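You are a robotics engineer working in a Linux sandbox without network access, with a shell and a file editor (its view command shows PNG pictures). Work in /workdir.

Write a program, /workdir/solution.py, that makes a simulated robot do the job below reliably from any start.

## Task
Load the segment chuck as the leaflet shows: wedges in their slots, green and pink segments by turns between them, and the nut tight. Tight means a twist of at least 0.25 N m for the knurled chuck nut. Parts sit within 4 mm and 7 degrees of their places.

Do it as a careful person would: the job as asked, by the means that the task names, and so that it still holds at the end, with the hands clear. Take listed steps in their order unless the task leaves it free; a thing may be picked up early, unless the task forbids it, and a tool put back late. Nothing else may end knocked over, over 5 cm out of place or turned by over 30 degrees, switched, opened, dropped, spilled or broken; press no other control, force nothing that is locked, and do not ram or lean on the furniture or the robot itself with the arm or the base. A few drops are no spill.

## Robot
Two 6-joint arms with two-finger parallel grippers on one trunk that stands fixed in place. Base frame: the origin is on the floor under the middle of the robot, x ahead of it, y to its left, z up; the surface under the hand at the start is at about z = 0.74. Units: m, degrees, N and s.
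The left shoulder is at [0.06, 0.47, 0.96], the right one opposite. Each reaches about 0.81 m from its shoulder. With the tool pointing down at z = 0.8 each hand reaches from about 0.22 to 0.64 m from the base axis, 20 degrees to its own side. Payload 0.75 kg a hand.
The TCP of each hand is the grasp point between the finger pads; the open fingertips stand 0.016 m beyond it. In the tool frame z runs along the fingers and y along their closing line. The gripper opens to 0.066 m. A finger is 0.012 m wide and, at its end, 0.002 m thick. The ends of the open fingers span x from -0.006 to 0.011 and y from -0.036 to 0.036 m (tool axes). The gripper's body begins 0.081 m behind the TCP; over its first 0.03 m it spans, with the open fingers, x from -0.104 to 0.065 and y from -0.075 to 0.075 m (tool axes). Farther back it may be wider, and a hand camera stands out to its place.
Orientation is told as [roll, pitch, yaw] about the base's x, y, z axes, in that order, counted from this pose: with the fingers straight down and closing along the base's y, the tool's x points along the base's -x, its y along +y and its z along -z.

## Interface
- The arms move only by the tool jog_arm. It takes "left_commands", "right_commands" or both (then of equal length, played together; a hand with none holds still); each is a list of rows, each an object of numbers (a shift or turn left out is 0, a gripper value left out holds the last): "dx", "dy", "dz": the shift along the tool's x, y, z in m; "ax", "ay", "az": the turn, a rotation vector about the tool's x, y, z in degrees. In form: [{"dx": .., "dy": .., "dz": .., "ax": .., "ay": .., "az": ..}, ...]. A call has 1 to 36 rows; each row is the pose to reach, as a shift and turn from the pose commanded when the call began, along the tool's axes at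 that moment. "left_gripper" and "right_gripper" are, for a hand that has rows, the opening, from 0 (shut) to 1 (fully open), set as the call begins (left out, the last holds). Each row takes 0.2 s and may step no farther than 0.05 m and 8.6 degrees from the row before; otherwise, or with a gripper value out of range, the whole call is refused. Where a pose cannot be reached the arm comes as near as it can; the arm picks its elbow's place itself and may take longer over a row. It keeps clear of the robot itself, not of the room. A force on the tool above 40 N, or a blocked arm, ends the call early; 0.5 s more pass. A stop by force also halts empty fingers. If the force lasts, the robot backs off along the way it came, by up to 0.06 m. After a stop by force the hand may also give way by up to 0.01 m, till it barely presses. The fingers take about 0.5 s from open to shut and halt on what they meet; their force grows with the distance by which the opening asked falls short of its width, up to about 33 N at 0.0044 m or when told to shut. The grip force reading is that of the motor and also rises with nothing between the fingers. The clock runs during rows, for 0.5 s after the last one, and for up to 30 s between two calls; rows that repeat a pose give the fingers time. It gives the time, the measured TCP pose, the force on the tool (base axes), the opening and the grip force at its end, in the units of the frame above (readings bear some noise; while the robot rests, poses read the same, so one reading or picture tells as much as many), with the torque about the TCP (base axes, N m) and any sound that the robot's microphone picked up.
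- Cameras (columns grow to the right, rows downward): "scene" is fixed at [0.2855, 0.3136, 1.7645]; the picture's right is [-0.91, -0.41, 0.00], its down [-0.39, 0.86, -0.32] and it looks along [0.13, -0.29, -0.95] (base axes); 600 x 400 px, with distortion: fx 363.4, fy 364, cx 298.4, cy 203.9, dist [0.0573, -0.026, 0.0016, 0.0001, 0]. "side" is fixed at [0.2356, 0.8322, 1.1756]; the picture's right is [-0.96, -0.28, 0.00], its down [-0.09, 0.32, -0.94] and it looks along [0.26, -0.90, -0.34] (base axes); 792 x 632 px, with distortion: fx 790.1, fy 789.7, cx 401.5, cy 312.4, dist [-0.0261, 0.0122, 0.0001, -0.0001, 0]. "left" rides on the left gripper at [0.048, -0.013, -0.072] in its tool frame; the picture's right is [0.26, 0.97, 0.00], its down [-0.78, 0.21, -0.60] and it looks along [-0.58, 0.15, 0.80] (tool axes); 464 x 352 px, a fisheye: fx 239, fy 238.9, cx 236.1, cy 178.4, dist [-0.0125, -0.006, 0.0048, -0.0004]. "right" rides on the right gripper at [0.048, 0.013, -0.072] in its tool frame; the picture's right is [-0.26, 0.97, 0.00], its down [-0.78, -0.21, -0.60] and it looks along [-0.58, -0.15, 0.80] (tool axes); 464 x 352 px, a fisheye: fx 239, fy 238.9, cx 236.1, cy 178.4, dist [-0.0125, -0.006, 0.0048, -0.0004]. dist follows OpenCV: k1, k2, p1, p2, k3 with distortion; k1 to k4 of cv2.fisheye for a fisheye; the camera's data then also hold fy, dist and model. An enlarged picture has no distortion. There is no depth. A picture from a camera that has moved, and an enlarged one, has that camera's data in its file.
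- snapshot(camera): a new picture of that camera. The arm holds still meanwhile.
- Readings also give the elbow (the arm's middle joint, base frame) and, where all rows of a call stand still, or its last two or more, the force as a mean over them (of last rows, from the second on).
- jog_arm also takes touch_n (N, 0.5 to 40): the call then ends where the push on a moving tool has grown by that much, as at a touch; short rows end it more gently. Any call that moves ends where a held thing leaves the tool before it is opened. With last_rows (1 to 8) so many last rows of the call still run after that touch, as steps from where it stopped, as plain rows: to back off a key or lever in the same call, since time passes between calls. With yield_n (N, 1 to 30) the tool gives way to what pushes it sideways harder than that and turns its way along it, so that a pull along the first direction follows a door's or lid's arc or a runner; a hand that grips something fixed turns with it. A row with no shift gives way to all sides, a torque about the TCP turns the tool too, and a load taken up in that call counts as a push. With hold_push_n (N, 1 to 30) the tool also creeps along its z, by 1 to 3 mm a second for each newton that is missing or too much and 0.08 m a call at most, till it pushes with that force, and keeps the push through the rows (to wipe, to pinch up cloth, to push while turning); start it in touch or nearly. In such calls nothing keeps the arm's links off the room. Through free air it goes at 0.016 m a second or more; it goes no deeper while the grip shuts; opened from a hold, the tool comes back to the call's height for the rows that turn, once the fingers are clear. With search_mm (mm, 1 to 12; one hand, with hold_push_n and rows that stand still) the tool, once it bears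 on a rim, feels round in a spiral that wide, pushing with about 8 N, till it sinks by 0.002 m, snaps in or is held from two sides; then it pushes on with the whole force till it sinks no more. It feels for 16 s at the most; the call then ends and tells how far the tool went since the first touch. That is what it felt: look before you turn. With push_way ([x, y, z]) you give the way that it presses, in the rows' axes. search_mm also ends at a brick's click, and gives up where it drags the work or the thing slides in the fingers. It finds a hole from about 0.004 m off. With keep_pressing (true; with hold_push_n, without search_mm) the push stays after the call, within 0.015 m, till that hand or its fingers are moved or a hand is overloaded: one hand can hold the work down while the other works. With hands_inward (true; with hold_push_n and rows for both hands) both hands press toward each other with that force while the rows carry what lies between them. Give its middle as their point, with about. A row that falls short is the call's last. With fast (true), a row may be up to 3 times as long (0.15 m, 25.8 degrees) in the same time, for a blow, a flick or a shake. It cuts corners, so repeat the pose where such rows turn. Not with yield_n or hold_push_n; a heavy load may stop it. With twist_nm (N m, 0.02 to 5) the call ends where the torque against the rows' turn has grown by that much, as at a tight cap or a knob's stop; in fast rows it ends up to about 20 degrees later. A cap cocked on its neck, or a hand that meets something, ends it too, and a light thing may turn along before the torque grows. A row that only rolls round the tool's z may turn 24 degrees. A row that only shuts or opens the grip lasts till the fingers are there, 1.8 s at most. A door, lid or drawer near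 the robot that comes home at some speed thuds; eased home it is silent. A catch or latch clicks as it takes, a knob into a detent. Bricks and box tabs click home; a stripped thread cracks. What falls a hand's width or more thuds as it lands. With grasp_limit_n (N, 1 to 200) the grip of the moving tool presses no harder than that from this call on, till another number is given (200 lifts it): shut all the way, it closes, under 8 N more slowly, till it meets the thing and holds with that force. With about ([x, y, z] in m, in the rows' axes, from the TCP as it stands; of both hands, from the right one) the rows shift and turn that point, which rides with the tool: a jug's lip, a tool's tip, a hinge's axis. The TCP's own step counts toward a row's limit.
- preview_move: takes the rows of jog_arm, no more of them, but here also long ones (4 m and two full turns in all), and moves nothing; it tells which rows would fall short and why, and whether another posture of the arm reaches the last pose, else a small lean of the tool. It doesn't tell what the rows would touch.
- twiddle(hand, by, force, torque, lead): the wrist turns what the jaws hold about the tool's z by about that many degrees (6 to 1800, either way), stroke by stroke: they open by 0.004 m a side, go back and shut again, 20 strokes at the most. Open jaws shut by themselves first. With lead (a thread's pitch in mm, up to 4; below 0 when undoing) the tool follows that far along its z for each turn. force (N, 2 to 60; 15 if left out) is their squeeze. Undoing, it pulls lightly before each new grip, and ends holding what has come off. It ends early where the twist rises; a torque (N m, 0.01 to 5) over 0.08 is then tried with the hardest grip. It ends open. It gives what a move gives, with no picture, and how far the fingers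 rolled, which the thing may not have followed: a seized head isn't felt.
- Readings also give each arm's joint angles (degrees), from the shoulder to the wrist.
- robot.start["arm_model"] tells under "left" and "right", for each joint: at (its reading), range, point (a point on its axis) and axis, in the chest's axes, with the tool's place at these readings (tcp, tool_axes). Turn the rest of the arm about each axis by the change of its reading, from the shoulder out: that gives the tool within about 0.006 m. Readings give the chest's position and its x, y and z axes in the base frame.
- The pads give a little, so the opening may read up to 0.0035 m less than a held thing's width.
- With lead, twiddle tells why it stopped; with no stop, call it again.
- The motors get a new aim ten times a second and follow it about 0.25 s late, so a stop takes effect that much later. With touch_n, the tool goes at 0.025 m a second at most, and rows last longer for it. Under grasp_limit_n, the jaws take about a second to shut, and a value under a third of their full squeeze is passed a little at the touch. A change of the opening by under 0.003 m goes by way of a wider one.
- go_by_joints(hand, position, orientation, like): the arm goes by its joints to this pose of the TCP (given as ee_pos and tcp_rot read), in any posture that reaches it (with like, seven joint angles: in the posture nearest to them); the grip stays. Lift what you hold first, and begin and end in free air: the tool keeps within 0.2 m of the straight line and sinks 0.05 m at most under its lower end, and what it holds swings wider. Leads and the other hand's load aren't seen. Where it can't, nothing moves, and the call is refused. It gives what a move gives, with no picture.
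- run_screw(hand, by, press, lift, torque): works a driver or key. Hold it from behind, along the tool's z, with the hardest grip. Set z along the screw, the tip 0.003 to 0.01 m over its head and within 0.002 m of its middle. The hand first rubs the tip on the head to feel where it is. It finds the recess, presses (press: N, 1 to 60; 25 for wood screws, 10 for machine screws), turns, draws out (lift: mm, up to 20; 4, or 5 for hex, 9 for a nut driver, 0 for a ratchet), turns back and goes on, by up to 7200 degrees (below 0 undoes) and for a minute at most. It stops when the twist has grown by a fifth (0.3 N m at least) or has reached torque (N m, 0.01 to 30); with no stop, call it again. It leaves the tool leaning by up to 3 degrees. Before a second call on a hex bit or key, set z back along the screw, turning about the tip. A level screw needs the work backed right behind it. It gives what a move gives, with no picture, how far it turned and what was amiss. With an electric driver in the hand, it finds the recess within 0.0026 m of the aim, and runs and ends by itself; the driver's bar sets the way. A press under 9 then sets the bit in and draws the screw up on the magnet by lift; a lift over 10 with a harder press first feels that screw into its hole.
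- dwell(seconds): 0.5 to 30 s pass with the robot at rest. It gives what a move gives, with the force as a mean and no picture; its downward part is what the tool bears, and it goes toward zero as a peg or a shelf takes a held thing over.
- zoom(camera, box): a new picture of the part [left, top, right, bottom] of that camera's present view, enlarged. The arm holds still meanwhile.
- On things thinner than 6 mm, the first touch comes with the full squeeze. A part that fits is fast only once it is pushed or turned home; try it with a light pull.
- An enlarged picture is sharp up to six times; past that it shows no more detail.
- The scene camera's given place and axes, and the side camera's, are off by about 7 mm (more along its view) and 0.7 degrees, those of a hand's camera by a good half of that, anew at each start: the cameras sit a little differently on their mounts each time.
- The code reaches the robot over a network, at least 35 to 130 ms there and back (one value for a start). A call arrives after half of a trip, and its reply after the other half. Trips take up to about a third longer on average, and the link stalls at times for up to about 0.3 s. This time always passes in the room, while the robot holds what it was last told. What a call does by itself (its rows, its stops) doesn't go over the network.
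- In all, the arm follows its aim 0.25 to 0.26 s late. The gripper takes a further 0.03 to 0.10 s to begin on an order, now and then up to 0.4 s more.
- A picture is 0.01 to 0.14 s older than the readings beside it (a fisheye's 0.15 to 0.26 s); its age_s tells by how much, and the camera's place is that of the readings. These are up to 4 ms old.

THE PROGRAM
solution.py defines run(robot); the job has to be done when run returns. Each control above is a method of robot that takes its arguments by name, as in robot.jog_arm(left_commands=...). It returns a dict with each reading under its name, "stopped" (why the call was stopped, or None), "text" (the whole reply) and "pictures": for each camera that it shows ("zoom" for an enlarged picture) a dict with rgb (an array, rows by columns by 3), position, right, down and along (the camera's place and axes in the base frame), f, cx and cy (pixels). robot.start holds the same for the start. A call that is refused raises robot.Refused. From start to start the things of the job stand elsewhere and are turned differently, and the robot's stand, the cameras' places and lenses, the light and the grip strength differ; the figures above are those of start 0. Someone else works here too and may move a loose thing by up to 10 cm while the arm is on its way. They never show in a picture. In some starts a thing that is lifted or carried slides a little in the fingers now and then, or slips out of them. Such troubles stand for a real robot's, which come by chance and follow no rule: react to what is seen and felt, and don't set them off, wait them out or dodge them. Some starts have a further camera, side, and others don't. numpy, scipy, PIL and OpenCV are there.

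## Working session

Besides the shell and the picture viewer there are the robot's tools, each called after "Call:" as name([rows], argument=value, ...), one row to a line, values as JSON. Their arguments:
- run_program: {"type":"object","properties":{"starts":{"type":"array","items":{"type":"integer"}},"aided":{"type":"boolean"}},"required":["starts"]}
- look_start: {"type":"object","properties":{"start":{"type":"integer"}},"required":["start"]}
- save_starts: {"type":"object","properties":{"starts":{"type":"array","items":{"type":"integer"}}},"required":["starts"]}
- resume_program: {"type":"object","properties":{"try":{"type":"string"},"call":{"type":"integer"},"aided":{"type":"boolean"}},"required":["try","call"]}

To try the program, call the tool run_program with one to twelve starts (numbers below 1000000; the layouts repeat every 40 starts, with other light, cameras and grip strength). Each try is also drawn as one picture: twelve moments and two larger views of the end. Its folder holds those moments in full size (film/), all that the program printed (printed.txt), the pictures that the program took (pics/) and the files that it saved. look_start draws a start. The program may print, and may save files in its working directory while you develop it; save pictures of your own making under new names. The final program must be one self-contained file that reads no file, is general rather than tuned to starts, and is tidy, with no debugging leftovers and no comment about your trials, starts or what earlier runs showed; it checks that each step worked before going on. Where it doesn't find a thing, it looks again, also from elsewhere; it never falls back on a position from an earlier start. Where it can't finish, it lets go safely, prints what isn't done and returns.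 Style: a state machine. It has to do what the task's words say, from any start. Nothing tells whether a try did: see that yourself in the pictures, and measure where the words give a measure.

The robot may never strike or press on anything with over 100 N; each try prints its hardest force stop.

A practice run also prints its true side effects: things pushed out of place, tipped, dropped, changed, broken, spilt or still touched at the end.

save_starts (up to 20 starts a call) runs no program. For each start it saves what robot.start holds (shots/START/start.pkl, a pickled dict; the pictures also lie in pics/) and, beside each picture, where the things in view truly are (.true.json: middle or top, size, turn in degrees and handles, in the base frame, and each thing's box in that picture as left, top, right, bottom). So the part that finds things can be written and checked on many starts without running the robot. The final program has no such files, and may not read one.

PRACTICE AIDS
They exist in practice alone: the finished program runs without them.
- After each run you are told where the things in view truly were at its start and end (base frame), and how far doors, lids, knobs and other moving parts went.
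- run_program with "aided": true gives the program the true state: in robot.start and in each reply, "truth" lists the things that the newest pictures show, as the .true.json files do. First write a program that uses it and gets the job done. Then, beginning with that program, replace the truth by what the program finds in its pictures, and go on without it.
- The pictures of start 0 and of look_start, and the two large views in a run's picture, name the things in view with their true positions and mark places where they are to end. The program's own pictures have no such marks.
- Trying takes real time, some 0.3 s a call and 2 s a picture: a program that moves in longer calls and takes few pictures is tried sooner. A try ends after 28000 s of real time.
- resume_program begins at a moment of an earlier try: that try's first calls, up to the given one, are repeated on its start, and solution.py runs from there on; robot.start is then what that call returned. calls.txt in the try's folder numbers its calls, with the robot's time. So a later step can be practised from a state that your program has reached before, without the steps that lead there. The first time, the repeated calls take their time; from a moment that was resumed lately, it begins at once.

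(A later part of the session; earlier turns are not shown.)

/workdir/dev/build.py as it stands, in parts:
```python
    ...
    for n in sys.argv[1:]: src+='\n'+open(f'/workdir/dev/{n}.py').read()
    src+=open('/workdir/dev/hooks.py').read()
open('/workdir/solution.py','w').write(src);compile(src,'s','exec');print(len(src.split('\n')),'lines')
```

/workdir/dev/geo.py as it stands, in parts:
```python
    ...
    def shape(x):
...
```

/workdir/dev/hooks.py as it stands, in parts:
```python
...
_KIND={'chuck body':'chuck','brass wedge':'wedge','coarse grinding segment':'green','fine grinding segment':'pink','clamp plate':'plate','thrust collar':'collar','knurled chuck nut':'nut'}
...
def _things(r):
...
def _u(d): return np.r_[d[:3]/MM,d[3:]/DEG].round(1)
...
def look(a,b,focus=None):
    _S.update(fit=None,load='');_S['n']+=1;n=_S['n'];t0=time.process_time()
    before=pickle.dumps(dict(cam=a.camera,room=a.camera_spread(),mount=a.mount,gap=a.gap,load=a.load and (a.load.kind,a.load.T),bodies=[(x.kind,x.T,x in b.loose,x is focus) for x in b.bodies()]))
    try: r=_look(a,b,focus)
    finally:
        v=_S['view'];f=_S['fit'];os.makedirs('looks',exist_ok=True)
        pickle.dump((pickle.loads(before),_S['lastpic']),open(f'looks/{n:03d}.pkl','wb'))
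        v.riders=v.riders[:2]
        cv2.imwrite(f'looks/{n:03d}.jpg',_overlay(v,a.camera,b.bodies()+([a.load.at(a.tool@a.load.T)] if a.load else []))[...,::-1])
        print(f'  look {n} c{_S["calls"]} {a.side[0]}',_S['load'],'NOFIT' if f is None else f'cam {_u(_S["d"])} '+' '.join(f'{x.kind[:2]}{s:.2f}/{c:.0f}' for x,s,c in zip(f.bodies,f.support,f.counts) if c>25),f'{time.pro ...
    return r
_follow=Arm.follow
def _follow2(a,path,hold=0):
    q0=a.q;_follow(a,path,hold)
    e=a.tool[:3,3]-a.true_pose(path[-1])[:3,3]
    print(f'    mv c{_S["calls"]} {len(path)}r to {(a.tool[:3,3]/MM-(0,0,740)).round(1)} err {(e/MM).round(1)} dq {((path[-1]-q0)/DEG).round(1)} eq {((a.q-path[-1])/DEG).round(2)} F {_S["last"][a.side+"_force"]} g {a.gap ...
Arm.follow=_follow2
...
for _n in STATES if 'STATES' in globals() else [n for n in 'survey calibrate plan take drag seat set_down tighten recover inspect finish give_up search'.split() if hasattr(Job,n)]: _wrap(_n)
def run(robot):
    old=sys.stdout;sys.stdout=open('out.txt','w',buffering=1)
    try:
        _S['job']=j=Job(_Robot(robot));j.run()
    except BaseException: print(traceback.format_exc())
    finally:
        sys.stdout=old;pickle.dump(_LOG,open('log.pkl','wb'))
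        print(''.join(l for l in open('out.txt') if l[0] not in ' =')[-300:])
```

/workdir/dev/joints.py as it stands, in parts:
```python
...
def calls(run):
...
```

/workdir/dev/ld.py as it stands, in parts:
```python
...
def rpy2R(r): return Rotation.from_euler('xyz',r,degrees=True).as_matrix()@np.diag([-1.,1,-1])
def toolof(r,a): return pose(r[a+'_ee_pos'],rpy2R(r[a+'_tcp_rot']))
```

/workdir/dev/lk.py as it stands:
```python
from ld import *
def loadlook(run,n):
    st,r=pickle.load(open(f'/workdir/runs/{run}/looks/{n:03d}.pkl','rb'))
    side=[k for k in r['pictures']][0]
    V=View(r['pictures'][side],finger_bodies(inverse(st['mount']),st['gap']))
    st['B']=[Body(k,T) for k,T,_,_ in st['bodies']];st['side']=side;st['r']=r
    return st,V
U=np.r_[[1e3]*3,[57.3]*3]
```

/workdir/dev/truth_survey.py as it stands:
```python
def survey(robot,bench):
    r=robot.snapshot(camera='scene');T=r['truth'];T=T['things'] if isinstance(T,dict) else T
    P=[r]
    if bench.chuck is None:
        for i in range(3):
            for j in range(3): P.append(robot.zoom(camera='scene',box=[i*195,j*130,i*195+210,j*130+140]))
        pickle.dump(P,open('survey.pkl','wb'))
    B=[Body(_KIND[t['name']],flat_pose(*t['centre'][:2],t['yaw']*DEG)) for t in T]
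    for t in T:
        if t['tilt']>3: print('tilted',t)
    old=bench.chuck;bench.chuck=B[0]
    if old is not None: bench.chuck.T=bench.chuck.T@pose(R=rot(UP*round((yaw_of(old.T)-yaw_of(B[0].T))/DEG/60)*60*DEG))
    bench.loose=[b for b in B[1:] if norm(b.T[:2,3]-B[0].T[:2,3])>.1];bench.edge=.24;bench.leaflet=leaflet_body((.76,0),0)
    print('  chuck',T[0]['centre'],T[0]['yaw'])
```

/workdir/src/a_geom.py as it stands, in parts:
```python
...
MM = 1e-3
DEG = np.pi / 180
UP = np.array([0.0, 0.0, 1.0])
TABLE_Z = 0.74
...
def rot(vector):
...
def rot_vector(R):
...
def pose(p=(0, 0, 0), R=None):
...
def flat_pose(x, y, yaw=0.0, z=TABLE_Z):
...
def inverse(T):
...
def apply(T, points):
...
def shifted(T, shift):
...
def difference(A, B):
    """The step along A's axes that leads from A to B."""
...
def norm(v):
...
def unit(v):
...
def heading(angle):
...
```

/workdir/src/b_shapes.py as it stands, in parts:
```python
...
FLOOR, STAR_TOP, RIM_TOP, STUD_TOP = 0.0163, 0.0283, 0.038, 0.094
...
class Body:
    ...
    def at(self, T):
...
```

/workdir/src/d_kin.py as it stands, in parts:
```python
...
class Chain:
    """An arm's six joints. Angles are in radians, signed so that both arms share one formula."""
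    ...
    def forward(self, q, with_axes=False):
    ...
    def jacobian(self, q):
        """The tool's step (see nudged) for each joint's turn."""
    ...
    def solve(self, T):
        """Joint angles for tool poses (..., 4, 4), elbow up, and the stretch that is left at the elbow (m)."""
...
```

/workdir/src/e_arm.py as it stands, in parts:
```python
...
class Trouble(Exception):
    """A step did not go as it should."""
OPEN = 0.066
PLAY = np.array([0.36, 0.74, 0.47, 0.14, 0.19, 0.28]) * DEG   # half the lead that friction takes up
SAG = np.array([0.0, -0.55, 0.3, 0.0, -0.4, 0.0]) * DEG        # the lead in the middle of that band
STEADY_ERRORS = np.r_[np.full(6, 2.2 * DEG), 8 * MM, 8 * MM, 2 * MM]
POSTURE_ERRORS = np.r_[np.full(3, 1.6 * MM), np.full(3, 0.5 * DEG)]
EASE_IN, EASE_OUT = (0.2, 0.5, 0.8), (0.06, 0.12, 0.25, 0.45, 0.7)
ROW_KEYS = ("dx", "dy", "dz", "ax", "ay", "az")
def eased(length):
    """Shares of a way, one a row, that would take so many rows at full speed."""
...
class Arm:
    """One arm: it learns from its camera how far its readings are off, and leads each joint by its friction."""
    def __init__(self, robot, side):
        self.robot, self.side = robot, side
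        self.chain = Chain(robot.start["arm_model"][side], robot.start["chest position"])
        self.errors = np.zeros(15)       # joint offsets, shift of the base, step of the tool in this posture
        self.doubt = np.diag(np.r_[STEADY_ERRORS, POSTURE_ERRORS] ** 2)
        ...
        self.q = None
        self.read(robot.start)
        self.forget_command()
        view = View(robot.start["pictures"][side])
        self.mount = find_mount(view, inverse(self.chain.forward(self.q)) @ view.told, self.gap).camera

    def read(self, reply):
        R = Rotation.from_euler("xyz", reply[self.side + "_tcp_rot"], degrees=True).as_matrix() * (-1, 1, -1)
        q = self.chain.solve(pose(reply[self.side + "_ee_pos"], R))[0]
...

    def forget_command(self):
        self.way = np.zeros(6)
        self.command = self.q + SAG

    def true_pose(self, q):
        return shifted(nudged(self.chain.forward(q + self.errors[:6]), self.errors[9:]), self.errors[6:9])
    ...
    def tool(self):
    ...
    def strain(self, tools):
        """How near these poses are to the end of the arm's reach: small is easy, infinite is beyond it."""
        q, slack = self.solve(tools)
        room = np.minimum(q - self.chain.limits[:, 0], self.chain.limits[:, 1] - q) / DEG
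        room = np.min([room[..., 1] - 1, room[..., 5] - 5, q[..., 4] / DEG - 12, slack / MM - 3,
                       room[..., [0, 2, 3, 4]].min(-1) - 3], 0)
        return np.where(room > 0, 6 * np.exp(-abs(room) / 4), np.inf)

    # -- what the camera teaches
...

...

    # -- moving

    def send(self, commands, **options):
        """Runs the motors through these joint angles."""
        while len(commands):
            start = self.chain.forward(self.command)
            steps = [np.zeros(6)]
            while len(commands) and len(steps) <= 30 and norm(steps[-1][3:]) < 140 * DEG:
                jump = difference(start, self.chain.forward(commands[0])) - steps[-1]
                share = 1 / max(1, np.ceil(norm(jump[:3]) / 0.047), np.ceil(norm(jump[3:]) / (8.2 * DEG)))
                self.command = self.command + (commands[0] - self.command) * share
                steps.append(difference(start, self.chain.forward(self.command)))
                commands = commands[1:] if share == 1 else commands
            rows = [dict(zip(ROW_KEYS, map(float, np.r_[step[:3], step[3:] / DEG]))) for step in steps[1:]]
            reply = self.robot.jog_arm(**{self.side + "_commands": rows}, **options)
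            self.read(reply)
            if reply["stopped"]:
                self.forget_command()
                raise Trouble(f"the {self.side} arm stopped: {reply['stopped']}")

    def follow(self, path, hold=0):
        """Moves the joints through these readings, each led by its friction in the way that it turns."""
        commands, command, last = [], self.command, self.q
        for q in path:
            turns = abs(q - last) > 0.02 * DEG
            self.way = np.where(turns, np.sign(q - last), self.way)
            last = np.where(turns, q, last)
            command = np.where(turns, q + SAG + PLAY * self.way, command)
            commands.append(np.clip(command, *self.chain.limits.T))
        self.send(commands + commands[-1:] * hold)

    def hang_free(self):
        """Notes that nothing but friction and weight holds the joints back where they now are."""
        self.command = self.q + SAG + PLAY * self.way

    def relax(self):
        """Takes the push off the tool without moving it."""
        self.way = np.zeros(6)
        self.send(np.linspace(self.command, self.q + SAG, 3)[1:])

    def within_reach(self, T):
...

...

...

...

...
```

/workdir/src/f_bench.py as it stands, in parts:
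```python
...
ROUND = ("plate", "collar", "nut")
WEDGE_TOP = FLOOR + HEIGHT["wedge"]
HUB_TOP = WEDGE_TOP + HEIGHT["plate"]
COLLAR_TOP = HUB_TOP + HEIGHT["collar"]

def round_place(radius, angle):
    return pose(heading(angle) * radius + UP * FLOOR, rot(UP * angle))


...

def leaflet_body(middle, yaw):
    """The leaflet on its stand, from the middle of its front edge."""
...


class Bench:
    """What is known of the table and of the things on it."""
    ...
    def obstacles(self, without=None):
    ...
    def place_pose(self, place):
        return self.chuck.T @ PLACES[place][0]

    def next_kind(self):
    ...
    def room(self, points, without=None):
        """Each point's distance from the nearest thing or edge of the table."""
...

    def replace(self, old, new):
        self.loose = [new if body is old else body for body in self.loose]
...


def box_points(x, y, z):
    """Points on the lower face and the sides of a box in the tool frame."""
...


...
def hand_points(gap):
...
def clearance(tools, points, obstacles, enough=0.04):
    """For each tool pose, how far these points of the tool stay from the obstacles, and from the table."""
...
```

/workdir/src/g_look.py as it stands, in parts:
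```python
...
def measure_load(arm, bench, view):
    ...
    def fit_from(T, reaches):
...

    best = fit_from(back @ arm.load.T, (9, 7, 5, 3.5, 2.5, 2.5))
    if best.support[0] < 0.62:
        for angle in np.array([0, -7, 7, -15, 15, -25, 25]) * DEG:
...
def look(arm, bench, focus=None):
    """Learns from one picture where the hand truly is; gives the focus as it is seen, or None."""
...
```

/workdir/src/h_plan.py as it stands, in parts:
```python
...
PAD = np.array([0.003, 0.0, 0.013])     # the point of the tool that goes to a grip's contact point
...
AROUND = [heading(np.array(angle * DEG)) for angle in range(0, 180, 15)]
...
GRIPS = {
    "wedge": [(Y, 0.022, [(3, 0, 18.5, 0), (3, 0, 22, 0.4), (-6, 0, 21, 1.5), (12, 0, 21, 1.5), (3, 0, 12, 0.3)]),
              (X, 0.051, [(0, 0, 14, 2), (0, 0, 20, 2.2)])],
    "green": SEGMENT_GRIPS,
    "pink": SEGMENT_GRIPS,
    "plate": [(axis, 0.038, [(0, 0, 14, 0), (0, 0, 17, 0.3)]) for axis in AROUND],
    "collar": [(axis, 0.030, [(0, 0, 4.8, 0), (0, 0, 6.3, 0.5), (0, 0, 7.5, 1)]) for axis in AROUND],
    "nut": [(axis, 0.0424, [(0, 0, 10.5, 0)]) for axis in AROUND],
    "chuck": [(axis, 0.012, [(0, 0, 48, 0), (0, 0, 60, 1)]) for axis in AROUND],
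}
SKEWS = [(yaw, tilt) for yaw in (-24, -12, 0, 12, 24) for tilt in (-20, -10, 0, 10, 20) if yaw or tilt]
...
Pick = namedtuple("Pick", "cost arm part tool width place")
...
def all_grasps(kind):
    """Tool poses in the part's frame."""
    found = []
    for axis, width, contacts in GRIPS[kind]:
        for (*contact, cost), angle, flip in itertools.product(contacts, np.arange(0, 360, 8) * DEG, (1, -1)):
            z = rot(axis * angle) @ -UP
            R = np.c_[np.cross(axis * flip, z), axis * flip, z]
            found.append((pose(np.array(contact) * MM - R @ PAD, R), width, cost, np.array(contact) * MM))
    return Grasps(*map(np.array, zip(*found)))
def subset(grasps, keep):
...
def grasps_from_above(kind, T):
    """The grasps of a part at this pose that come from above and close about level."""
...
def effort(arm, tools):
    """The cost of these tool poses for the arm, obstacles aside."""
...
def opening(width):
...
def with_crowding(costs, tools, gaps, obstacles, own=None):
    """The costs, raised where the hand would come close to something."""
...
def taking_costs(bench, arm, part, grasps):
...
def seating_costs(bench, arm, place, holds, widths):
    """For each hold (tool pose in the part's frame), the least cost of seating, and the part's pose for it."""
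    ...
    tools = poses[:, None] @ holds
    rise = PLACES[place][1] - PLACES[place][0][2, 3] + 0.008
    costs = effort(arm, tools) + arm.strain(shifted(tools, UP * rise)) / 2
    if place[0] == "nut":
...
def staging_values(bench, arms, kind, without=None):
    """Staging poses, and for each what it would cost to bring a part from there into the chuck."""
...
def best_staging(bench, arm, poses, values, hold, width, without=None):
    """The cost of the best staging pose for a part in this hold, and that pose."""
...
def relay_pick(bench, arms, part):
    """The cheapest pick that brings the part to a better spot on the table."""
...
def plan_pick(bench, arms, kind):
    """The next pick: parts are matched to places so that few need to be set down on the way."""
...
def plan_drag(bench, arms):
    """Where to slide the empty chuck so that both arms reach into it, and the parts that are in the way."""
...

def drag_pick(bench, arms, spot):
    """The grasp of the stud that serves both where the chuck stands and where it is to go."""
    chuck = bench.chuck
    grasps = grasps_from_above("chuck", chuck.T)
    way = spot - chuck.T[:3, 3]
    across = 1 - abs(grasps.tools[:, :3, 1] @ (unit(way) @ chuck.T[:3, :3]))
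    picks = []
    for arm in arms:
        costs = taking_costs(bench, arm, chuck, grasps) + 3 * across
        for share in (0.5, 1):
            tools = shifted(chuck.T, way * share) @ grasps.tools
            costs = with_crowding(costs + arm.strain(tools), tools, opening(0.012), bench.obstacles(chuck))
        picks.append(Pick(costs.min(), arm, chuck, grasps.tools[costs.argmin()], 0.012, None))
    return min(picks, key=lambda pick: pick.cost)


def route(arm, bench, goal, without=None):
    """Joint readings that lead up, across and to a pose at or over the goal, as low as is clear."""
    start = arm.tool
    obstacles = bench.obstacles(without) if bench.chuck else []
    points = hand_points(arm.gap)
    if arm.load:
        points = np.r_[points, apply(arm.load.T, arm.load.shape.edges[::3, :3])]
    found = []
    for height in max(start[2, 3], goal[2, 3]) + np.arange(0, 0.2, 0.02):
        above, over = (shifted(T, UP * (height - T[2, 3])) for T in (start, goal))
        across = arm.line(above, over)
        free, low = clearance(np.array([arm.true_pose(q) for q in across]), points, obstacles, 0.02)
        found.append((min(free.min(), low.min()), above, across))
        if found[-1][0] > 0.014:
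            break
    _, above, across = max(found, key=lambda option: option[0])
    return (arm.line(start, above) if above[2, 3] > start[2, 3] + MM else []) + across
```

```bash
cd /workdir/dev && cat > t.py <<'E'
from lk import *
for run in ('007_start53','007_start63'):
  L=pickle.load(open(f'/workdir/runs/{run}/log.pkl','rb'));st=L[0][2]
  for hyp in ('cmd','meas','meas2'):
    a='right';ch=Chain(st['arm_model'][a],st['chest position'])
    cmd=pose(st[a+'_ee_pos'],rpy2R([0,0,0]));meas=toolof(st,a);E=[];prev=None
    for i,(n,k,r) in enumerate(L):
        if n!='jog_arm': continue
        if a+'_commands' in k:
            w=np.array([k[a+'_commands'][-1][x] for x in ROW_KEYS])*np.r_[1,1,1,DEG,DEG,DEG]
            R=cmd[:3,:3] if hyp=='cmd' else meas[:3,:3]
            cmd=pose(cmd[:3,3]+R@w[:3],rot(R@w[3:])@cmd[:3,:3] if hyp!='meas2' else cmd[:3,:3]@rot(w[3:]))
            if r['stopped']: cmd=toolof(r,a)
            e=np.r_[(cmd-toolof(r,a))[:3,3]*1e3,rot_vector(cmd[:3,:3]@toolof(r,a)[:3,:3].T)/DEG]
            if norm(w[:3])>.1: E.append(np.r_[i,norm(w[:3])*1e3,norm(w[3:])/DEG,e])
        meas=toolof(r,a)
    print(run,hyp);print(np.array(E)[:14].round(1))
E
python3 t.py | head -50
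```

```text
007_start53 cmd
[[  2.  531.6  45.3  -0.2  -1.9  -2.3  -0.9  -0.6  -0.5]
 [ 24.  581.8  97.   -2.3   1.6   0.3   1.1  -0.9   0.3]
 [ 28.  123.4  69.3  -1.2  -0.6   1.4   1.1  -0.7  -0.5]
 [ 33.  219.3   1.4   0.1   4.3  -1.2   0.6  -0.6   0.2]
 [ 55.  566.8  45.5   2.   -1.7  -3.2  -0.3  -0.9  -0.2]
 [ 56.  110.7   8.5  -0.1  -4.1  -2.3  -1.   -0.5  -0. ]
 [ 58.  358.9 145.4   2.2   2.3  -0.9   0.2  -0.8   0.6]
 [ 62.  219.7   2.8   0.9  -2.   -5.2   0.4  -0.6  -1. ]
 [ 74.  270.3  85.    1.4   7.7   3.2   1.4  -0.6  -0.3]
 [100.  139.9  41.    2.6   2.6   3.1   1.3  -1.2  -0.8]
 [118.  125.1  79.9   2.2   6.    3.5   1.1  -0.8  -0.5]
 [163.  176.2 102.4   4.    1.4   3.2   1.   -1.4  -0.3]
 [180.  238.4 121.2   1.3   8.1   4.    1.2  -0.6   0.2]
 [225.  306.5  14.6   4.8  -0.2   0.4   0.7  -0.9  -0.3]]
007_start53 meas
[[  2.  531.6  45.3   1.7  -2.    7.3  -1.6  -1.2  -0.5]
 [ 24.  581.8  97.   -2.7   2.   16.7   3.2  -1.7   0.3]
 [ 28.  123.4  69.3  -1.7  -0.4  17.4   1.9  -3.   -0.5]
 [ 33.  219.3   1.4  -4.1   0.3  12.9  -3.9  -0.8  -0.2]
 [ 55.  566.8  45.5  -0.2   0.4  35.9  -3.5  -1.9  -0.1]
 [ 56.  110.7   8.5  -2.   -2.   36.5  -3.8  -2.    0.2]
 [ 58.  358.9 145.4   0.1   4.5  41.6   5.4  -0.9   1.1]
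 [ 62.  219.7   2.8  -4.8  -2.7  36.7   5.4   2.   -0.4]
 [ 74.  270.3  85.   -3.9   7.5  47.    1.2  -4.1   0. ]
 [100.  139.9  41.   -3.2   1.6  52.9  -2.5  -5.1  -0.6]
 [118.  125.1  79.9  -4.3   5.1  47.8  -6.6   1.5  -0.1]
 [163.  176.2 102.4  -3.3  -0.4  54.9  -0.6  -5.1  -0. ]
 [180.  238.4 121.2  -6.9   6.3  52.4   4.4   4.    0.4]
 [225.  306.5  14.6  -2.5  -0.6  57.5   1.7   5.6   0.7]]
007_start53 meas2
[[  2.  531.6  45.3   1.7  -2.    7.3  -0.9  -0.6  -0.5]
 [ 24.  581.8  97.   -2.7   2.   16.7   1.1  -0.9   0.3]
 [ 28.  123.4  69.3  -1.7  -0.4  17.4   1.1  -0.7  -0.5]
 [ 33.  219.3   1.4  -4.1   0.3  12.9   0.6  -0.6   0.2]
 [ 55.  566.8  45.5  -0.2   0.4  35.9  -0.3  -0.9  -0.2]
 [ 56.  110.7   8.5  -2.   -2.   36.5  -1.   -0.5  -0. ]
 [ 58.  358.9 145.4   0.1   4.5  41.6   0.2  -0.8   0.6]
 [ 62.  219.7   2.8  -4.8  -2.7  36.7   0.4  -0.6  -1. ]
 [ 74.  270.3  85.   -3.9   7.5  47.    1.4  -0.6  -0.3]
 [100.  139.9  41.   -3.2   1.6  52.9   1.3  -1.2  -0.8]
 [118.  125.1  79.9  -4.3   5.1  47.8   1.1  -0.8  -0.5]
 [163.  176.2 102.4  -3.3  -0.4  54.9   1.   -1.4  -0.3]
 [180.  238.4 121.2  -6.9   6.3  52.4   1.2  -0.6   0.2]
 [225.  306.5  14.6  -2.5  -0.6  57.5   0.7  -0.9  -0.3]]
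007_start63 cmd
[[  2.  451.6  45.3   0.   -2.2  -2.1  -1.   -1.1  -0.3]
 [ 21.  569.   85.7  -3.4  -0.7  13.5   1.3  -1.5   0.4]
 [ 25.  118.5  69.7  -2.8  -0.6   3.7   1.1  -1.   -0.5]
 [ 30.  174.2   2.2   2.7   4.7   6.6   1.2  -1.6   0.3]
```

```bash
cd /workdir/dev && cat > t.py <<'E'
from lk import *
from joints import calls
for run in ('007_start40','007_start41','007_start53','007_start63'):
  CC=calls(run);L=pickle.load(open(f'/workdir/runs/{run}/log.pkl','rb'));st=L[0][2]
  for a,C in CC.items():
    ch=Chain(st['arm_model'][a],st['chest position'])
    if len(C)<60: continue
    # stiffness: torque from wrench vs lead
    tau=[];e=[];dq=[];ok=[];reach=[]
    for p,c in zip(C,C[1:]):
        r=L[c['i']][2];J=ch.jacobian(c['q']*DEG);R=c['tool'][:3,:3]
        tau.append(J.T@np.r_[R.T@r[a+'_force'],R.T@r[a+'_moment']]);e.append(c['qc'][-1]-c['q']);dq.append(c['q']-p['q']);reach.append(ch.solve(c['tool'])[1])
    tau,e,dq,reach=map(np.array,(tau,e,dq,reach))
    dt,de=np.diff(tau,axis=0),np.diff(e,axis=0);small=(abs(dq[1:]).max(1)<3)&(reach[1:]>.04)&(abs(de).max(1)<3)
    kp=[-(dt[small,j]@de[small,j])/(de[small,j]@de[small,j])/DEG for j in range(6)]
    res=[np.std(dt[small,j]/DEG/kp[j]+de[small,j]) for j in range(6)]
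    P=[];N=[]
    for j in range(6):
        m=small&(dq[1:,j]*dq[:-1,j]<0)&(abs(dq[1:,j])>.25)&(abs(dq[:-1,j])>.25)
        x=de[m,j]*np.sign(dq[1:,j][m])/2;P.append(f'{np.median(x):.2f}±{1.48*np.median(abs(x-np.median(x)))*2:.2f}({m.sum()})' if m.sum() else '-')
        m=small&(dq[1:,j]*dq[:-1,j]>0)&(abs(dq[1:,j])>.25)&(abs(dq[:-1,j])>.25);N.append(1.48*np.median(abs(de[m,j])) if m.sum() else 0)
    print(run,a,'kp',np.round(kp),'res',np.array(res),'\n   play',*P,'same-way sd',np.array(N))
E
python3 t.py
```

```text
007_start40 left kp [ 16.  39. 129.   2.  -0.   5.] res [  1.54   2.27   0.53   5.44 990.95   0.5 ] 
   play 0.26±0.12(34) 0.74±0.10(6) 0.24±0.41(66) 0.02±0.18(36) -0.01±0.30(69) 0.19±0.15(26) same-way sd [0.53 0.37 0.54 0.46 0.32 0.4 ]
007_start40 right kp [ 25.  19. 118.   0.  38.   5.] res [ 0.95  3.49  0.56 25.09  1.71  0.56] 
   play 0.23±0.13(206) 0.61±0.20(30) 0.29±0.31(153) 0.05±0.13(97) 0.03±0.25(170) 0.18±0.19(117) same-way sd [0.07 0.19 0.66 0.32 0.33 0.39]
007_start41 left kp [ 30.  35. 130.   3.  16.   4.] res [0.9  2.09 0.39 3.01 3.91 0.62] 
   play 0.21±0.11(518) 0.71±0.09(27) 0.33±0.27(219) 0.03±0.19(240) 0.04±0.26(327) 0.16±0.26(286) same-way sd [0.22 0.18 0.47 0.34 0.38 0.47]
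007_start41 right kp [ 30.  36. 118.   1.  33.   4.] res [0.94 1.91 0.46 7.4  1.75 0.78] 
   play 0.23±0.09(185) 0.60±0.33(20) 0.29±0.30(171) -0.00±0.28(113) 0.03±0.28(153) 0.14±0.34(89) same-way sd [0.21 0.18 0.5  0.48 0.36 0.58]
007_start53 left kp [ 34.  63. 139.   8.   0.   6.] res [  0.76   1.94   0.49   1.23 143.67   0.45] 
   play 0.23±0.13(26) 0.67±0.22(7) 0.32±0.38(26) 0.04±0.16(19) 0.05±0.39(32) 0.20±0.18(20) same-way sd [0.22 0.32 0.8  0.68 0.31 0.37]
007_start53 right kp [ 24.  40. 129.   1.  27.   5.] res [1.05 1.9  0.47 7.93 2.19 0.51] 
   play 0.22±0.12(394) 0.66±0.12(19) 0.28±0.30(335) 0.01±0.18(225) 0.02±0.29(311) 0.15±0.20(233) same-way sd [0.11 0.17 0.41 0.41 0.35 0.38]
007_start63 right kp [ 30.  30. 106.   9.  57.   5.] res [0.8  2.19 0.67 1.   1.03 0.51] 
   play 0.25±0.14(73) 0.66±0.16(22) 0.24±0.51(51) 0.07±0.19(36) -0.01±0.36(57) 0.18±0.21(39) same-way sd [0.29 0.21 0.56 0.37 0.34 0.08]
```

```bash
cd /workdir && cp -r src tmp/src_v1 && python3 - <<'E'
import re
s=open('src/e_arm.py').read()
a=s.index('PLAY =');b=s.index('STEADY_ERRORS =')
s=s[:a]+'''PLAY = np.array([0.25, 0.66, 0.32, 0.05, 0.05, 0.18]) * DEG   # half the lead that friction takes up
LEAST_TURN = np.array([0.04, 0.05, 0.05, 0, 0, 0.1]) * DEG     # a joint with less to do is left at rest
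SCATTER = 0.12 * DEG                                           # of where a joint comes to rest
STIFFNESS = np.array([80.0, 260.0, 220.0, 75.0, 140.0, 30.0])  # N m a radian
'''+s[b:]
s=s.replace('''        self.read(robot.start)
        self.forget_command()
''','''        self.read(robot.start)
        self.command = self.q
        self.sag = np.zeros(6)           # the command's lead at which friction bears nothing
        self.sag_doubt = np.full(6, DEG ** 2)
        self.way = np.zeros(6)           # how each joint was last driven
        self.parked = False
''')
s=s.replace('''    def forget_command(self):
        self.way = np.zeros(6)
        self.command = self.q + SAG

''','')
s=s.replace('''        room = np.min([room[..., 1] - 1, room[..., 5] - 5, q[..., 4] / DEG - 12, slack / MM - 3,
                       room[..., [0, 2, 3, 4]].min(-1) - 3], 0)
        return np.where(room > 0, 6 * np.exp(-abs(room) / 4), np.inf)
''','''        room = np.min([room[..., 1] - 1, room[..., 5] - 5, q[..., 4] / DEG - 12, room[..., [0, 2, 3, 4]].min(-1) - 3], 0)
        return np.where((room > 0) & (slack > 4 * MM), 6 * np.exp(-abs(room) / 4) + 0.05 / abs(slack), np.inf)
''')
s=s[:s.index('    # -- moving')]+'''    # -- moving

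    def send(self, commands, gap=None):
        """Runs the motors through these joint angles; a gap is set as they start."""
        fingers = {} if gap is None else {self.side + "_gripper": float(np.clip(gap / OPEN, 0, 1))}
        while len(commands):
            start = self.chain.forward(self.command)
            steps = [np.zeros(6)]
            while len(commands) and len(steps) <= 36 and norm(steps[-1][3:]) < 140 * DEG:
                jump = difference(start, self.chain.forward(commands[0])) - steps[-1]
                share = 1 / max(1, np.ceil(norm(jump[:3]) / 0.049), np.ceil(norm(jump[3:]) / (8.4 * DEG)))
                self.command = self.command + (commands[0] - self.command) * share
                steps.append(difference(start, self.chain.forward(self.command)).round(9))
                commands = commands[1:] if share == 1 else commands
            rows = [dict(zip(ROW_KEYS, map(float, np.r_[step[:3], step[3:] / DEG]))) for step in steps[1:]]
            reply = self.robot.jog_arm(**{self.side + "_commands": rows}, **fingers)
            self.read(reply)
            fingers = {}
            if reply["stopped"]:
                self.command = self.q
                raise Trouble(f"the {self.side} arm {reply['stopped']}")

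    def follow(self, path, gap=None, lead=0):
        """Moves the joints through these readings, each led by its friction in the way that it turns."""
        commands, last = [], self.q
        self.way = np.zeros(6)
        for q in path:
            turns = abs(q - last) > LEAST_TURN
            self.way = np.where(turns, np.sign(q - last), self.way)
            last = np.where(turns, q, last)
            commands.append(np.clip(q + self.sag + PLAY * self.way + lead, *self.chain.limits.T))
        self.sag_doubt += (0.04 * DEG) ** 2 + (0.03 * norm(path[-1] - self.q)) ** 2
        self.parked = False
        self.send(commands, gap)

    def hang_free(self):
        """Learns the sag from where the joints came to rest, with nothing but friction holding them back."""
        lead = self.command - self.q
        gain = abs(self.way) * self.sag_doubt / (self.sag_doubt + SCATTER ** 2)
        self.sag += gain * (lead - PLAY * self.way - self.sag)
        self.sag = np.clip(self.sag, lead - PLAY - 2 * SCATTER, lead + PLAY + 2 * SCATTER)
        self.sag_doubt *= 1 - gain

    def relax(self):
        """Takes the push off the tool without moving it."""
        self.send(np.linspace(self.command, self.q + self.sag, 4)[1:])

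    def within_reach(self, T):
        """The pose, drawn toward the shoulder as far as it is too distant."""
        inward = unit((self.chain.shoulder - T[:3, 3]) * (1, 1, 0))
        for _ in range(4):
            T = shifted(T, inward * max(0, 4 * MM - self.solve(T)[1]))
        return T

    def line(self, start, goal, stride):
        """Joint readings along a straight line, easing in and out."""
        a, b = (self.solve(self.within_reach(T))[0] for T in (start, goal))
        samples = [self.true_pose(q) for q in np.linspace(a, b, 7)]
        turn = sum(norm(difference(A, B)[3:]) for A, B in zip(samples, samples[1:]))
        way = goal[:3, 3] - start[:3, 3]
        poses = [pose(start[:3, 3] + way * share, self.true_pose(a + (b - a) * share)[:3, :3])
                 for share in eased(max(norm(way) / stride, turn / (7 * DEG)))]
        return [self.solve(self.within_reach(T))[0] for T in poses]

    def path(self, goals, stride):
        return [q for start, goal in zip([self.tool, *goals], goals) for q in self.line(start, goal, stride)]

    def move(self, *goals, stride=SLOW, gap=None):
        """Goes through free air by way of these poses."""
        self.follow(self.path(goals, stride), gap)
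        self.hang_free()

    def miss(self, goal, point=(0, 0, 0)):
        """How far the tool's point is from its goal; heights count by half and a degree counts as a millimetre."""
        shift = (apply(goal, point) - apply(self.tool, point)) * (1, 1, 0.5)
        return max(norm(shift), norm(difference(self.tool, goal)[3:]) / DEG * MM)

    def settle(self, goal, tolerance, point=(0, 0, 0), tries=2):
        for _ in range(tries):
            if self.miss(goal, point) > tolerance:
                self.move(goal)

    def sink(self, goal):
        """Goes down to a pose that something may keep it from; gives the height that is left."""
        self.follow(self.path([goal], SLOW))
        left = (self.tool - goal)[2, 3]
        if left < 1.5 * MM:
            self.hang_free()
        return left

    def grip(self, gap):
        self.send([self.command], gap)
        self.sag_doubt += (0.5 * DEG) ** 2


'''
s=s.replace('EASE_IN, EASE_OUT =','SLOW, FAST = 0.018, 0.04                                       # the longest steps of a row\nEASE_IN, EASE_OUT =')
open('src/e_arm.py','w').write(s)

s=open('src/f_bench.py').read()
a=s.index('def round_place');b=s.index('def leaflet_body')
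s=s[:a]+'''# A place has a pose in the chuck's frame and a way in. The part's foot is first held at the height "hover",
# then lowered to "gate", both at the radial offset "aside" where it has more room, and only there brought over
# its place. On its way down from there it passes ledges on which it may catch.
Place = namedtuple("Place", "pose aside hover gate ledges")


def round_pose(radius, angle):
    return pose(heading(angle) * radius + UP * FLOOR, rot(UP * angle))


PLACES = {("slot", k): Place(round_pose(0.0647, k * 60 * DEG), -0.004, 0.047, 0.0335, [STAR_TOP]) for k in range(6)}
PLACES.update({("pocket", k): Place(round_pose(0.0784, (k + 0.5) * 60 * DEG), 0.004, 0.056, 0.043,
                                    [RIM_TOP - MM, STAR_TOP]) for k in range(6)})
PLACES.update({(kind, 0): Place(pose(UP * z), 0.0, 0.110, 0.099, [STUD_TOP - MM])
               for kind, z in zip(ROUND, (WEDGE_TOP, HUB_TOP, COLLAR_TOP))})


'''+s[b:]
s=s.replace('''        return self.chuck.T @ PLACES[place][0]
''','''        """The pose of a part in its place; a segment's is midway between the wedges as they lie."""
        T = self.chuck.T @ PLACES[place].pose
        beside = [self.seated.get(("slot", (place[1] + n) % 6)) for n in (0, 1)]
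        if place[0] == "pocket" and all(beside):
            offsets = [difference(self.place_pose(("slot", (place[1] + n) % 6)), wedge.T)
                       for n, wedge in enumerate(beside)]
            T = T @ pose((0, np.mean([step[1] + 0.012 * step[5] for step in offsets]), 0))
        return T
''')
s=s[:s.index('    def replace(')].rstrip()+'\n\n\n'+s[s.index('def box_points'):]
open('src/f_bench.py','w').write(s)

s=open('src/g_look.py').read()
a=s.index('    best = fit_from(back');b=s.index('    if best.support[0] < 0.62')
s=s[:a]+'''    best = max((fit_from(back @ arm.load.T, reaches) for reaches in ((3.5, 3, 2.5, 2.5), (9, 7, 5, 3.5, 2.5, 2.5))),
               key=lambda fit: fit.support[0])
'''+s[b:].replace('< 0.62','< 0.7')
open('src/g_look.py','w').write(s)

s=open('src/h_plan.py').read()
s=s.replace('''    "nut": [(axis, 0.0424, [(0, 0, 10.5, 0)]) for axis in AROUND],
    "chuck": [(axis, 0.012, [(0, 0, 48, 0), (0, 0, 60, 1)]) for axis in AROUND],
''','''    "nut": [(axis, 0.0424, [(0, 0, 9, 0)]) for axis in AROUND],
    "chuck": [(axis, 0.008, [(*axis[:2] * radius, 26, 0) for radius in (96, -96)]) for axis in AROUND],
''')
s=s.replace('''    found = []
    for axis, width, contacts in GRIPS[kind]:''','''    found = []
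    pad = PAD * (0, 0, 1) if kind == "nut" else PAD
    for axis, width, contacts in GRIPS[kind]:''').replace('np.array(contact) * MM - R @ PAD','np.array(contact) * MM - R @ pad')
s=s.replace("rise = PLACES[place][1] - PLACES[place][0][2, 3] + 0.008","rise = PLACES[place].hover - PLACES[place].pose[2, 3]")
s=s.replace("costs = effort(arm, tools) + arm.strain(shifted(tools, UP * rise)) / 2","costs = effort(arm, tools) + arm.strain(shifted(tools, UP * rise))")
a=s.index('def drag_pick');
s=s[:a]+'''def drag_pick(bench, arms, spot):
    """The grasp of the rim, on its leading side, that serves both where the chuck stands and where it is to go."""
    chuck = bench.chuck
    way = spot - chuck.T[:3, 3]
    grasps = grasps_from_above("chuck", chuck.T)
    ahead = unit(grasps.contacts * (1, 1, 0)) @ (unit(way) @ chuck.T[:3, :3])
    grasps, ahead = subset(grasps, ahead > 0.9), ahead[ahead > 0.9]
    picks = []
    for arm in arms:
        costs = taking_costs(bench, arm, chuck, grasps) + 40 * (1 - ahead)
        for share in (0.5, 1):
            tools = shifted(chuck.T, way * share) @ grasps.tools
            costs = with_crowding(costs + arm.strain(tools), tools, opening(0.008), bench.obstacles(chuck))
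        picks.append(Pick(costs.min(), arm, chuck, grasps.tools[costs.argmin()], 0.008, None))
    return min(picks, key=lambda pick: pick.cost)


def route(arm, bench, goal):
    """Poses that lead up and across to over the goal. An empty hand passes over all things, a part goes low."""
    start = arm.tool
    points = hand_points(arm.gap)
    if arm.load:
        points = np.r_[points, apply(arm.load.T, arm.load.shape.edges[::3, :3])]
    lowest = TABLE_Z + (0.02 if arm.load else 0.118)
    floors = [T[2, 3] + max(0, lowest - apply(T, points)[:, 2].min()) for T in (start, goal)]
    found = []
    for rise in np.arange(0, 0.2, 0.015):
        ends = [shifted(T, UP * (max(floor, min(floors) + rise) - T[2, 3])) for T, floor in zip((start, goal), floors)]
        across = np.array([arm.true_pose(q) for q in arm.line(*ends, 0.02)])
        free, low = clearance(across, points, bench.obstacles() if bench.chuck else [], 0.02)
        found.append((min(free.min(), low.min()), ends))
        if found[-1][0] > 0.014:
            break
    above, over = max(found, key=lambda option: option[0])[1]
    return [above, over] if above[2, 3] > start[2, 3] + MM else [over]


'''
open('src/h_plan.py','w').write(s)
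E
cat > src/k_job.py <<'E'
# ---------------------------------------------------------------- the job

DRAG_FORCE = 20.0
RETRY_OFFSETS = np.array([(0, 0, 0), (0, 0, 0), (0.5, 0.8, 0), (0.5, -0.8, 0), (-0.8, 0, 0)]) * MM


def facing(arm, point):
    """The tool's axes with the fingers down and the camera looking toward a point."""
    way = point - arm.chain.shoulder
    return rot(UP * np.arctan2(way[1], way[0])) * (-1, 1, -1)


def at_height(T, height):
    return shifted(T, UP * (TABLE_Z + height - T[2, 3]))


class Job:
    """The state machine: each state does one step, checks it and gives the next state."""

    def __init__(self, robot):
        self.robot = robot
        self.arms = [Arm(robot, side) for side in ("left", "right")]
        self.bench = Bench()
        self.pick = None
        self.spot = None
        self.drags = 0
        self.troubles = 0
        self.calibrated = False

    def run(self):
        state = self.survey
        while state:
            try:
                state = state()
            except (Trouble, self.robot.Refused) as trouble:
                print(trouble)
                self.troubles += 1
                state = self.recover if self.troubles < 4 else None

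    # -- steps that the states share

    def park(self, arm):
        if not arm.parked:
            spot = arm.chain.shoulder + (0.17, np.sign(arm.chain.shoulder[1]) * 0.17, 0.03)
            arm.move(*route(arm, self.bench, pose(spot, facing(arm, spot))), stride=FAST)
            arm.parked = True

    def travel(self, arm, goal, gap=None):
        for other in self.arms:
            if other is not arm:
                self.park(other)
        arm.move(*route(arm, self.bench, goal), stride=FAST, gap=gap)

    def expect(self, arm, body):
        if not look(arm, self.bench, body):
            raise Trouble(f"the {body.kind} is not where it should be")

    def let_go(self, arm, gap, rise):
        arm.grip(gap)
        arm.load = None
        arm.move(shifted(arm.tool, UP * rise))

    # -- states

    def survey(self):
        for arm in self.arms:
            self.park(arm)
        survey(self.robot, self.bench)
        return self.plan if self.calibrated else self.calibrate

    def calibrate(self):
        chuck = self.bench.chuck
        for arm in self.arms:
            for turn, height in ((25 * DEG, 0.19), (-25 * DEG, 0.15)):
                R = rot(UP * turn) @ facing(arm, chuck.middle)
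                goal = pose(chuck.T[:3, 3] + R[:, 0] * 0.11 + UP * height, R)
                while arm.solve(goal)[1] < 0.04:
                    goal = shifted(goal, facing(arm, chuck.middle)[:, 0] * 0.01)
                self.travel(arm, goal)
                self.expect(arm, chuck)
        self.calibrated = True
        return self.plan

    def plan(self):
        bench = self.bench
        kind = bench.next_kind()
        bench.lane = []
        if kind is None:
            return self.tighten
        if not bench.seated and self.drags < 3:
            self.spot, in_way = plan_drag(bench, self.arms)
            if self.spot is not None:
                way = self.spot - bench.chuck.T[:3, 3]
                bench.lane = [bench.chuck.at(shifted(bench.chuck.T, way * k / 4)) for k in range(1, 5)]
                self.pick = relay_pick(bench, self.arms, in_way[0]) if in_way else drag_pick(bench, self.arms, self.spot)
                if self.pick and np.isfinite(self.pick.cost):
                    return self.take
                bench.lane = []
        self.pick = plan_pick(bench, self.arms, kind)
        if not self.pick:
            raise Trouble(f"no {kind} can be reached")
        return self.take

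    def take(self):
        bench, (_, arm, part, hold, width, _) = self.bench, self.pick
        top = TABLE_Z + RIM_TOP if part is bench.chuck else apply(part.T, part.shape.corners)[:, 2].max()
        over = UP * (top + 0.012 - apply(part.T @ hold, hand_points(width))[:, 2].min())
        self.travel(arm, shifted(part.T @ hold, over + UP * 0.02), opening(width))
        self.expect(arm, part)
        for _ in range(3):
            arm.move(shifted(part.T @ hold, over), stride=FAST)
            self.expect(arm, part)
            if arm.miss(arm.within_reach(shifted(part.T @ hold, over)), PAD) < 4 * MM:
                break
        goal = part.T @ hold
        arm.settle(arm.within_reach(shifted(goal, over)), min(2.5 * MM, (opening(width) - width) / 3), PAD)
        arm.sink(goal)
        arm.settle(goal, 1.3 * MM, PAD)
        if arm.miss(goal, PAD) > 3.5 * MM:
            raise Trouble(f"the fingers did not get round the {part.kind}")
        arm.grip(0)
        if not max(width - 0.017, 0.003) < arm.gap < width + 0.008:
            raise Trouble(f"the fingers did not close on the {part.kind}")
        if part is bench.chuck:
            return self.drag
        bench.loose.remove(part)
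        arm.load = part.at(inverse(arm.tool) @ part.T)
        arm.move(shifted(arm.tool, UP * 0.022))
        return self.seat if self.pick.place else self.set_down

    def drag(self):
        """Pulls the chuck along its lane; the motors lead by what the pull bends the arm."""
        arm, bench = self.pick.arm, self.bench
        self.drags += 1
        start = arm.tool
        way = self.spot - bench.chuck.T[:3, 3]
        lead = arm.chain.jacobian(arm.q)[:3].T @ (unit(way) @ start[:3, :3]) * 0.7 * DRAG_FORCE / STIFFNESS
        for _ in range(int(norm(way) / 0.03) + 4):
            done = (arm.tool - start)[:3, 3] @ unit(way)
            if done > norm(way) - 0.006:
                break
            arm.follow(arm.path([shifted(start, unit(way) * min(done + 0.035, norm(way)))], SLOW), lead=lead)
            lead = arm.command - arm.q - arm.sag - PLAY * arm.way
        bench.chuck.T = shifted(bench.chuck.T, (arm.tool - start)[:3, 3] * (1, 1, 0))
        arm.relax()
        self.let_go(arm, 0.026, 0.03)
        return self.survey

    def seat(self):
        bench, arm, name = self.bench, self.pick.arm, self.pick.place
        place = PLACES[name]

        def aim(height, aside=0.0):
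            return at_height(goal @ pose(offset + X * aside), height) @ inverse(arm.load.T)

        def best_pose():
            cost, poses = seating_costs(bench, arm, name, inverse(arm.load.T)[None], np.array([self.pick.width]))
            return poses[0] if np.isfinite(cost[0]) else None

        for attempt, offset in enumerate(RETRY_OFFSETS):
            goal = best_pose()
            if goal is None:
                break
            if attempt == 0:
                self.travel(arm, aim(place.hover + 0.012, place.aside))
            else:
                arm.move(shifted(arm.tool, UP * (TABLE_Z + place.hover - (arm.tool @ arm.load.T)[2, 3])))
            for _ in range(4):
                self.expect(arm, bench.chuck)
                if arm.miss(arm.within_reach(aim(place.hover, place.aside)), arm.load.T[:3, 3]) < 3 * MM:
                    break
                arm.move(aim(place.hover, place.aside))
            if name[0] not in ROUND:
                goal = bench.place_pose(name)
            arm.settle(aim(place.hover, place.aside), 2 * MM, arm.load.T[:3, 3], 1)
            arm.move(*[aim(place.gate, place.aside)] * (place.aside != 0), aim(place.gate))
            self.expect(arm, bench.chuck)
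            arm.settle(aim(place.gate), 0.7 * MM, arm.load.T[:3, 3], 3)
            if name[0] == "nut":
                arm.sink(aim(STUD_TOP - 0.007))
                return self.tighten
            if all(arm.sink(aim(ledge - 0.0055)) < 0.0035 for ledge in place.ledges) and self.press_home(arm, goal):
                part = bench.seated[name] = arm.load.at(goal)
                self.let_go(arm, arm.gap + 0.009, 0.035)
                self.expect(arm, part)
                return self.plan
        arm.move(shifted(arm.tool, UP * (TABLE_Z + place.hover - (arm.tool @ arm.load.T)[2, 3])))
        return self.set_down

    def press_home(self, arm, goal):
        """Lowers the held part straight down until it stands; tells whether it has got to the goal's height."""
        for beyond in (0.003, 0.008):
            left = (arm.tool @ arm.load.T - goal)[2, 3]
            arm.follow(arm.path([shifted(arm.tool, -UP * (left + beyond))], SLOW))
            left = (arm.tool @ arm.load.T - goal)[2, 3]
            if left < 0.0028:
                return True
        return False

    def set_down(self):
        bench, arm = self.bench, self.pick.arm
        poses, values = staging_values(bench, self.arms, arm.load.kind)
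        values = values + 3 * norm(poses[:, :3, 3] - arm.tool[:3, 3])
        cost, goal = best_staging(bench, arm, poses, values, inverse(arm.load.T), arm.gap)
        self.travel(arm, shifted(goal, UP * 0.03) @ inverse(arm.load.T))
        look(arm, bench)
        arm.move(shifted(goal, UP * 0.012) @ inverse(arm.load.T))
        look(arm, bench)
        arm.settle(shifted(goal, UP * 0.010) @ inverse(arm.load.T), 2 * MM)
        if arm.sink(shifted(goal, -UP * 0.004) @ inverse(arm.load.T)) < 0.002:
            arm.sink(shifted(arm.tool, -UP * 0.006))
        part = arm.load.at(goal)
        bench.loose.append(part)
        self.let_go(arm, arm.gap + 0.016, 0.04)
        self.expect(arm, part)
        return self.plan

    def tighten(self):
        arm = self.pick.arm
        look(arm, self.bench)
        return None

    def recover(self):
        for arm in self.arms:
            if arm.load:
                return None
            if arm.gap < 0.02:
                arm.grip(0.03)
        return self.survey


def run(robot):
    Job(robot).run()
E
python3 - <<'E'
s=open('/workdir/dev/hooks.py').read()
s=s.replace('''def _follow2(a,path,hold=0):
    q0=a.q;_follow(a,path,hold)''','''def _follow2(a,path,*x,**k):
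    q0=a.q;_follow(a,path,*x,**k)''')
s=s.replace('''g {a.gap/MM:.1f}')''','''g {a.gap/MM:.1f}'+(f' foot {((a.tool@a.load.T)[2,3]-.74)/MM:.1f}' if a.load else ''))''')
s=s.replace('''    before=pickle.dumps''','''    before=pickle.dumps''')
s=s.replace("def run(robot):",'''_ph=Job.press_home
def _ph2(s,arm,goal):
    r=_ph(s,arm,goal);print('  home',r,_u(difference(goal,arm.tool@arm.load.T)));return r
Job.press_home=_ph2
def _rel(b):
    T=_things(_S['lastpic']);c=[t for t in T if t['name']=='chuck body']
    if c:
        C=flat_pose(*c[0]['centre'][:2],c[0]['yaw']*DEG)
        print('  truth in chuck',' '.join(f"{_KIND[t['name']][:2]}(r{norm(p[:2])/MM:.0f} a{np.arctan2(p[1],p[0])/DEG:.0f} z{t['foot_top_z'][0]/MM-740:.0f} t{t['tilt']})" for t in T[1:] for p in [apply(inverse(C),t['centre'])] if norm(p[:2])<.11))
_plan=Job.plan
def _plan2(s):
    if s.bench.seated:
        k,b=list(s.bench.seated.items())[-1];print('  seated',k,_u(difference(s.bench.place_pose(k),b.T)))
        if _S['lastpic'].get('truth'): _rel(s.bench)
    return _plan(s)
Job.plan=_plan2
def run(robot):''')
open('/workdir/dev/hooks.py','w').write(s)
s=open('/workdir/dev/truth_survey.py').read()
s=s.replace("bench.edge=.24;","""bench.seated={}
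    for b,t in zip(B[1:],T[1:]):
        if b not in bench.loose:
            b.T[2,3]=t['foot_top_z'][0]
            k=min((k for k in PLACES if k[0]=={'wedge':'slot','green':'pocket','pink':'pocket'}.get(b.kind,b.kind)),key=lambda k:norm((bench.chuck.T@PLACES[k].pose-b.T)[:3,3]));bench.seated[k]=b
    bench.edge=.24;""").replace("bench.loose=[b for b in B[1:] if norm(b.T[:2,3]-B[0].T[:2,3])>.1];","bench.loose=[b for b in B[1:] if norm(b.T[:2,3]-B[0].T[:2,3])>.1];")
open('/workdir/dev/truth_survey.py','w').write(s)
E
cat dev/simplan.py; python3 dev/build.py truth_survey
```

```text
from ld import *
import time
class FakeRobot:
    def __init__(s,n): s.start=pickle.load(open(f'/workdir/shots/{n}/start.pkl','rb'))
rng=np.random.default_rng(0)
lo,hi=map(int,sys.argv[1:3])
for s in range(lo,hi):
    t0=time.time();r=FakeRobot(s);arms=[Arm(r,a) for a in('left','right')]
    for a in arms: a.errors[:6]=rng.uniform(-3.5,3.5,6)*DEG
    B=truth(s);b=Bench();b.chuck=B[0];b.loose=B[1:];b.edge=.23;b.leaflet=leaflet_body(B[0].T[:3,3]+(.19,0,0),0)
    b.leaflet=leaflet_body((.8,0),0)
    p,bl=plan_drag(b,arms);p0=b.chuck.T[:2,3].copy();out=[]
    if p is not None:
        b.lane=[b.chuck.at(shifted(b.chuck.T,(p-b.chuck.T[:3,3])*k)) for k in (.25,.5,.75,1)]
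        for x in bl:
            pk=relay_pick(b,arms,x);b.loose.remove(x);c,T=best_staging(b,pk.arm,*staging_values(b,arms,x.kind),pk.tool,pk.width);b.loose.append(Body(x.kind,T));out.append(f'<{x.kind} {pk.cost:.0f}>')
        b.lane=[];pk=drag_pick(b,arms,p);out.append(f'D{pk.arm.side[0]}{np.arccos(-pk.tool[2,2])/DEG:.0f},{pk.cost:.0f}')
    if p is not None: b.chuck=b.chuck.at(pose(p,b.chuck.T[:3,:3]))
    while (k:=b.next_kind()) and len(out)<30:
        pk=plan_pick(b,arms,k)
        if pk is None: out.append('STUCK '+k);break
        b.loose.remove(pk.part);lean=np.arccos(np.clip(-pk.tool[2,2],-1,1))/DEG
        if pk.place: b.seated[pk.place]=Body(k,b.place_pose(pk.place));out.append(f'{k[0]}{pk.arm.side[0].upper()}{lean:.0f}')
        else:
            c,T=best_staging(b,pk.arm,*staging_values(b,arms,k),pk.tool,pk.width);b.loose.append(Body(k,T));out.append(f'[{k[0]}{pk.arm.side[0].upper()}{lean:.0f} w{pk.width*1e3:.0f} c{pk.cost:.0f}]')
    print(s,np.array([norm(b.chuck.T[:2,3]-a.chain.shoulder[:2]) for a in arms]),' '.join(out),f'{time.time()-t0:.0f}s',flush=True)
1556 lines
```

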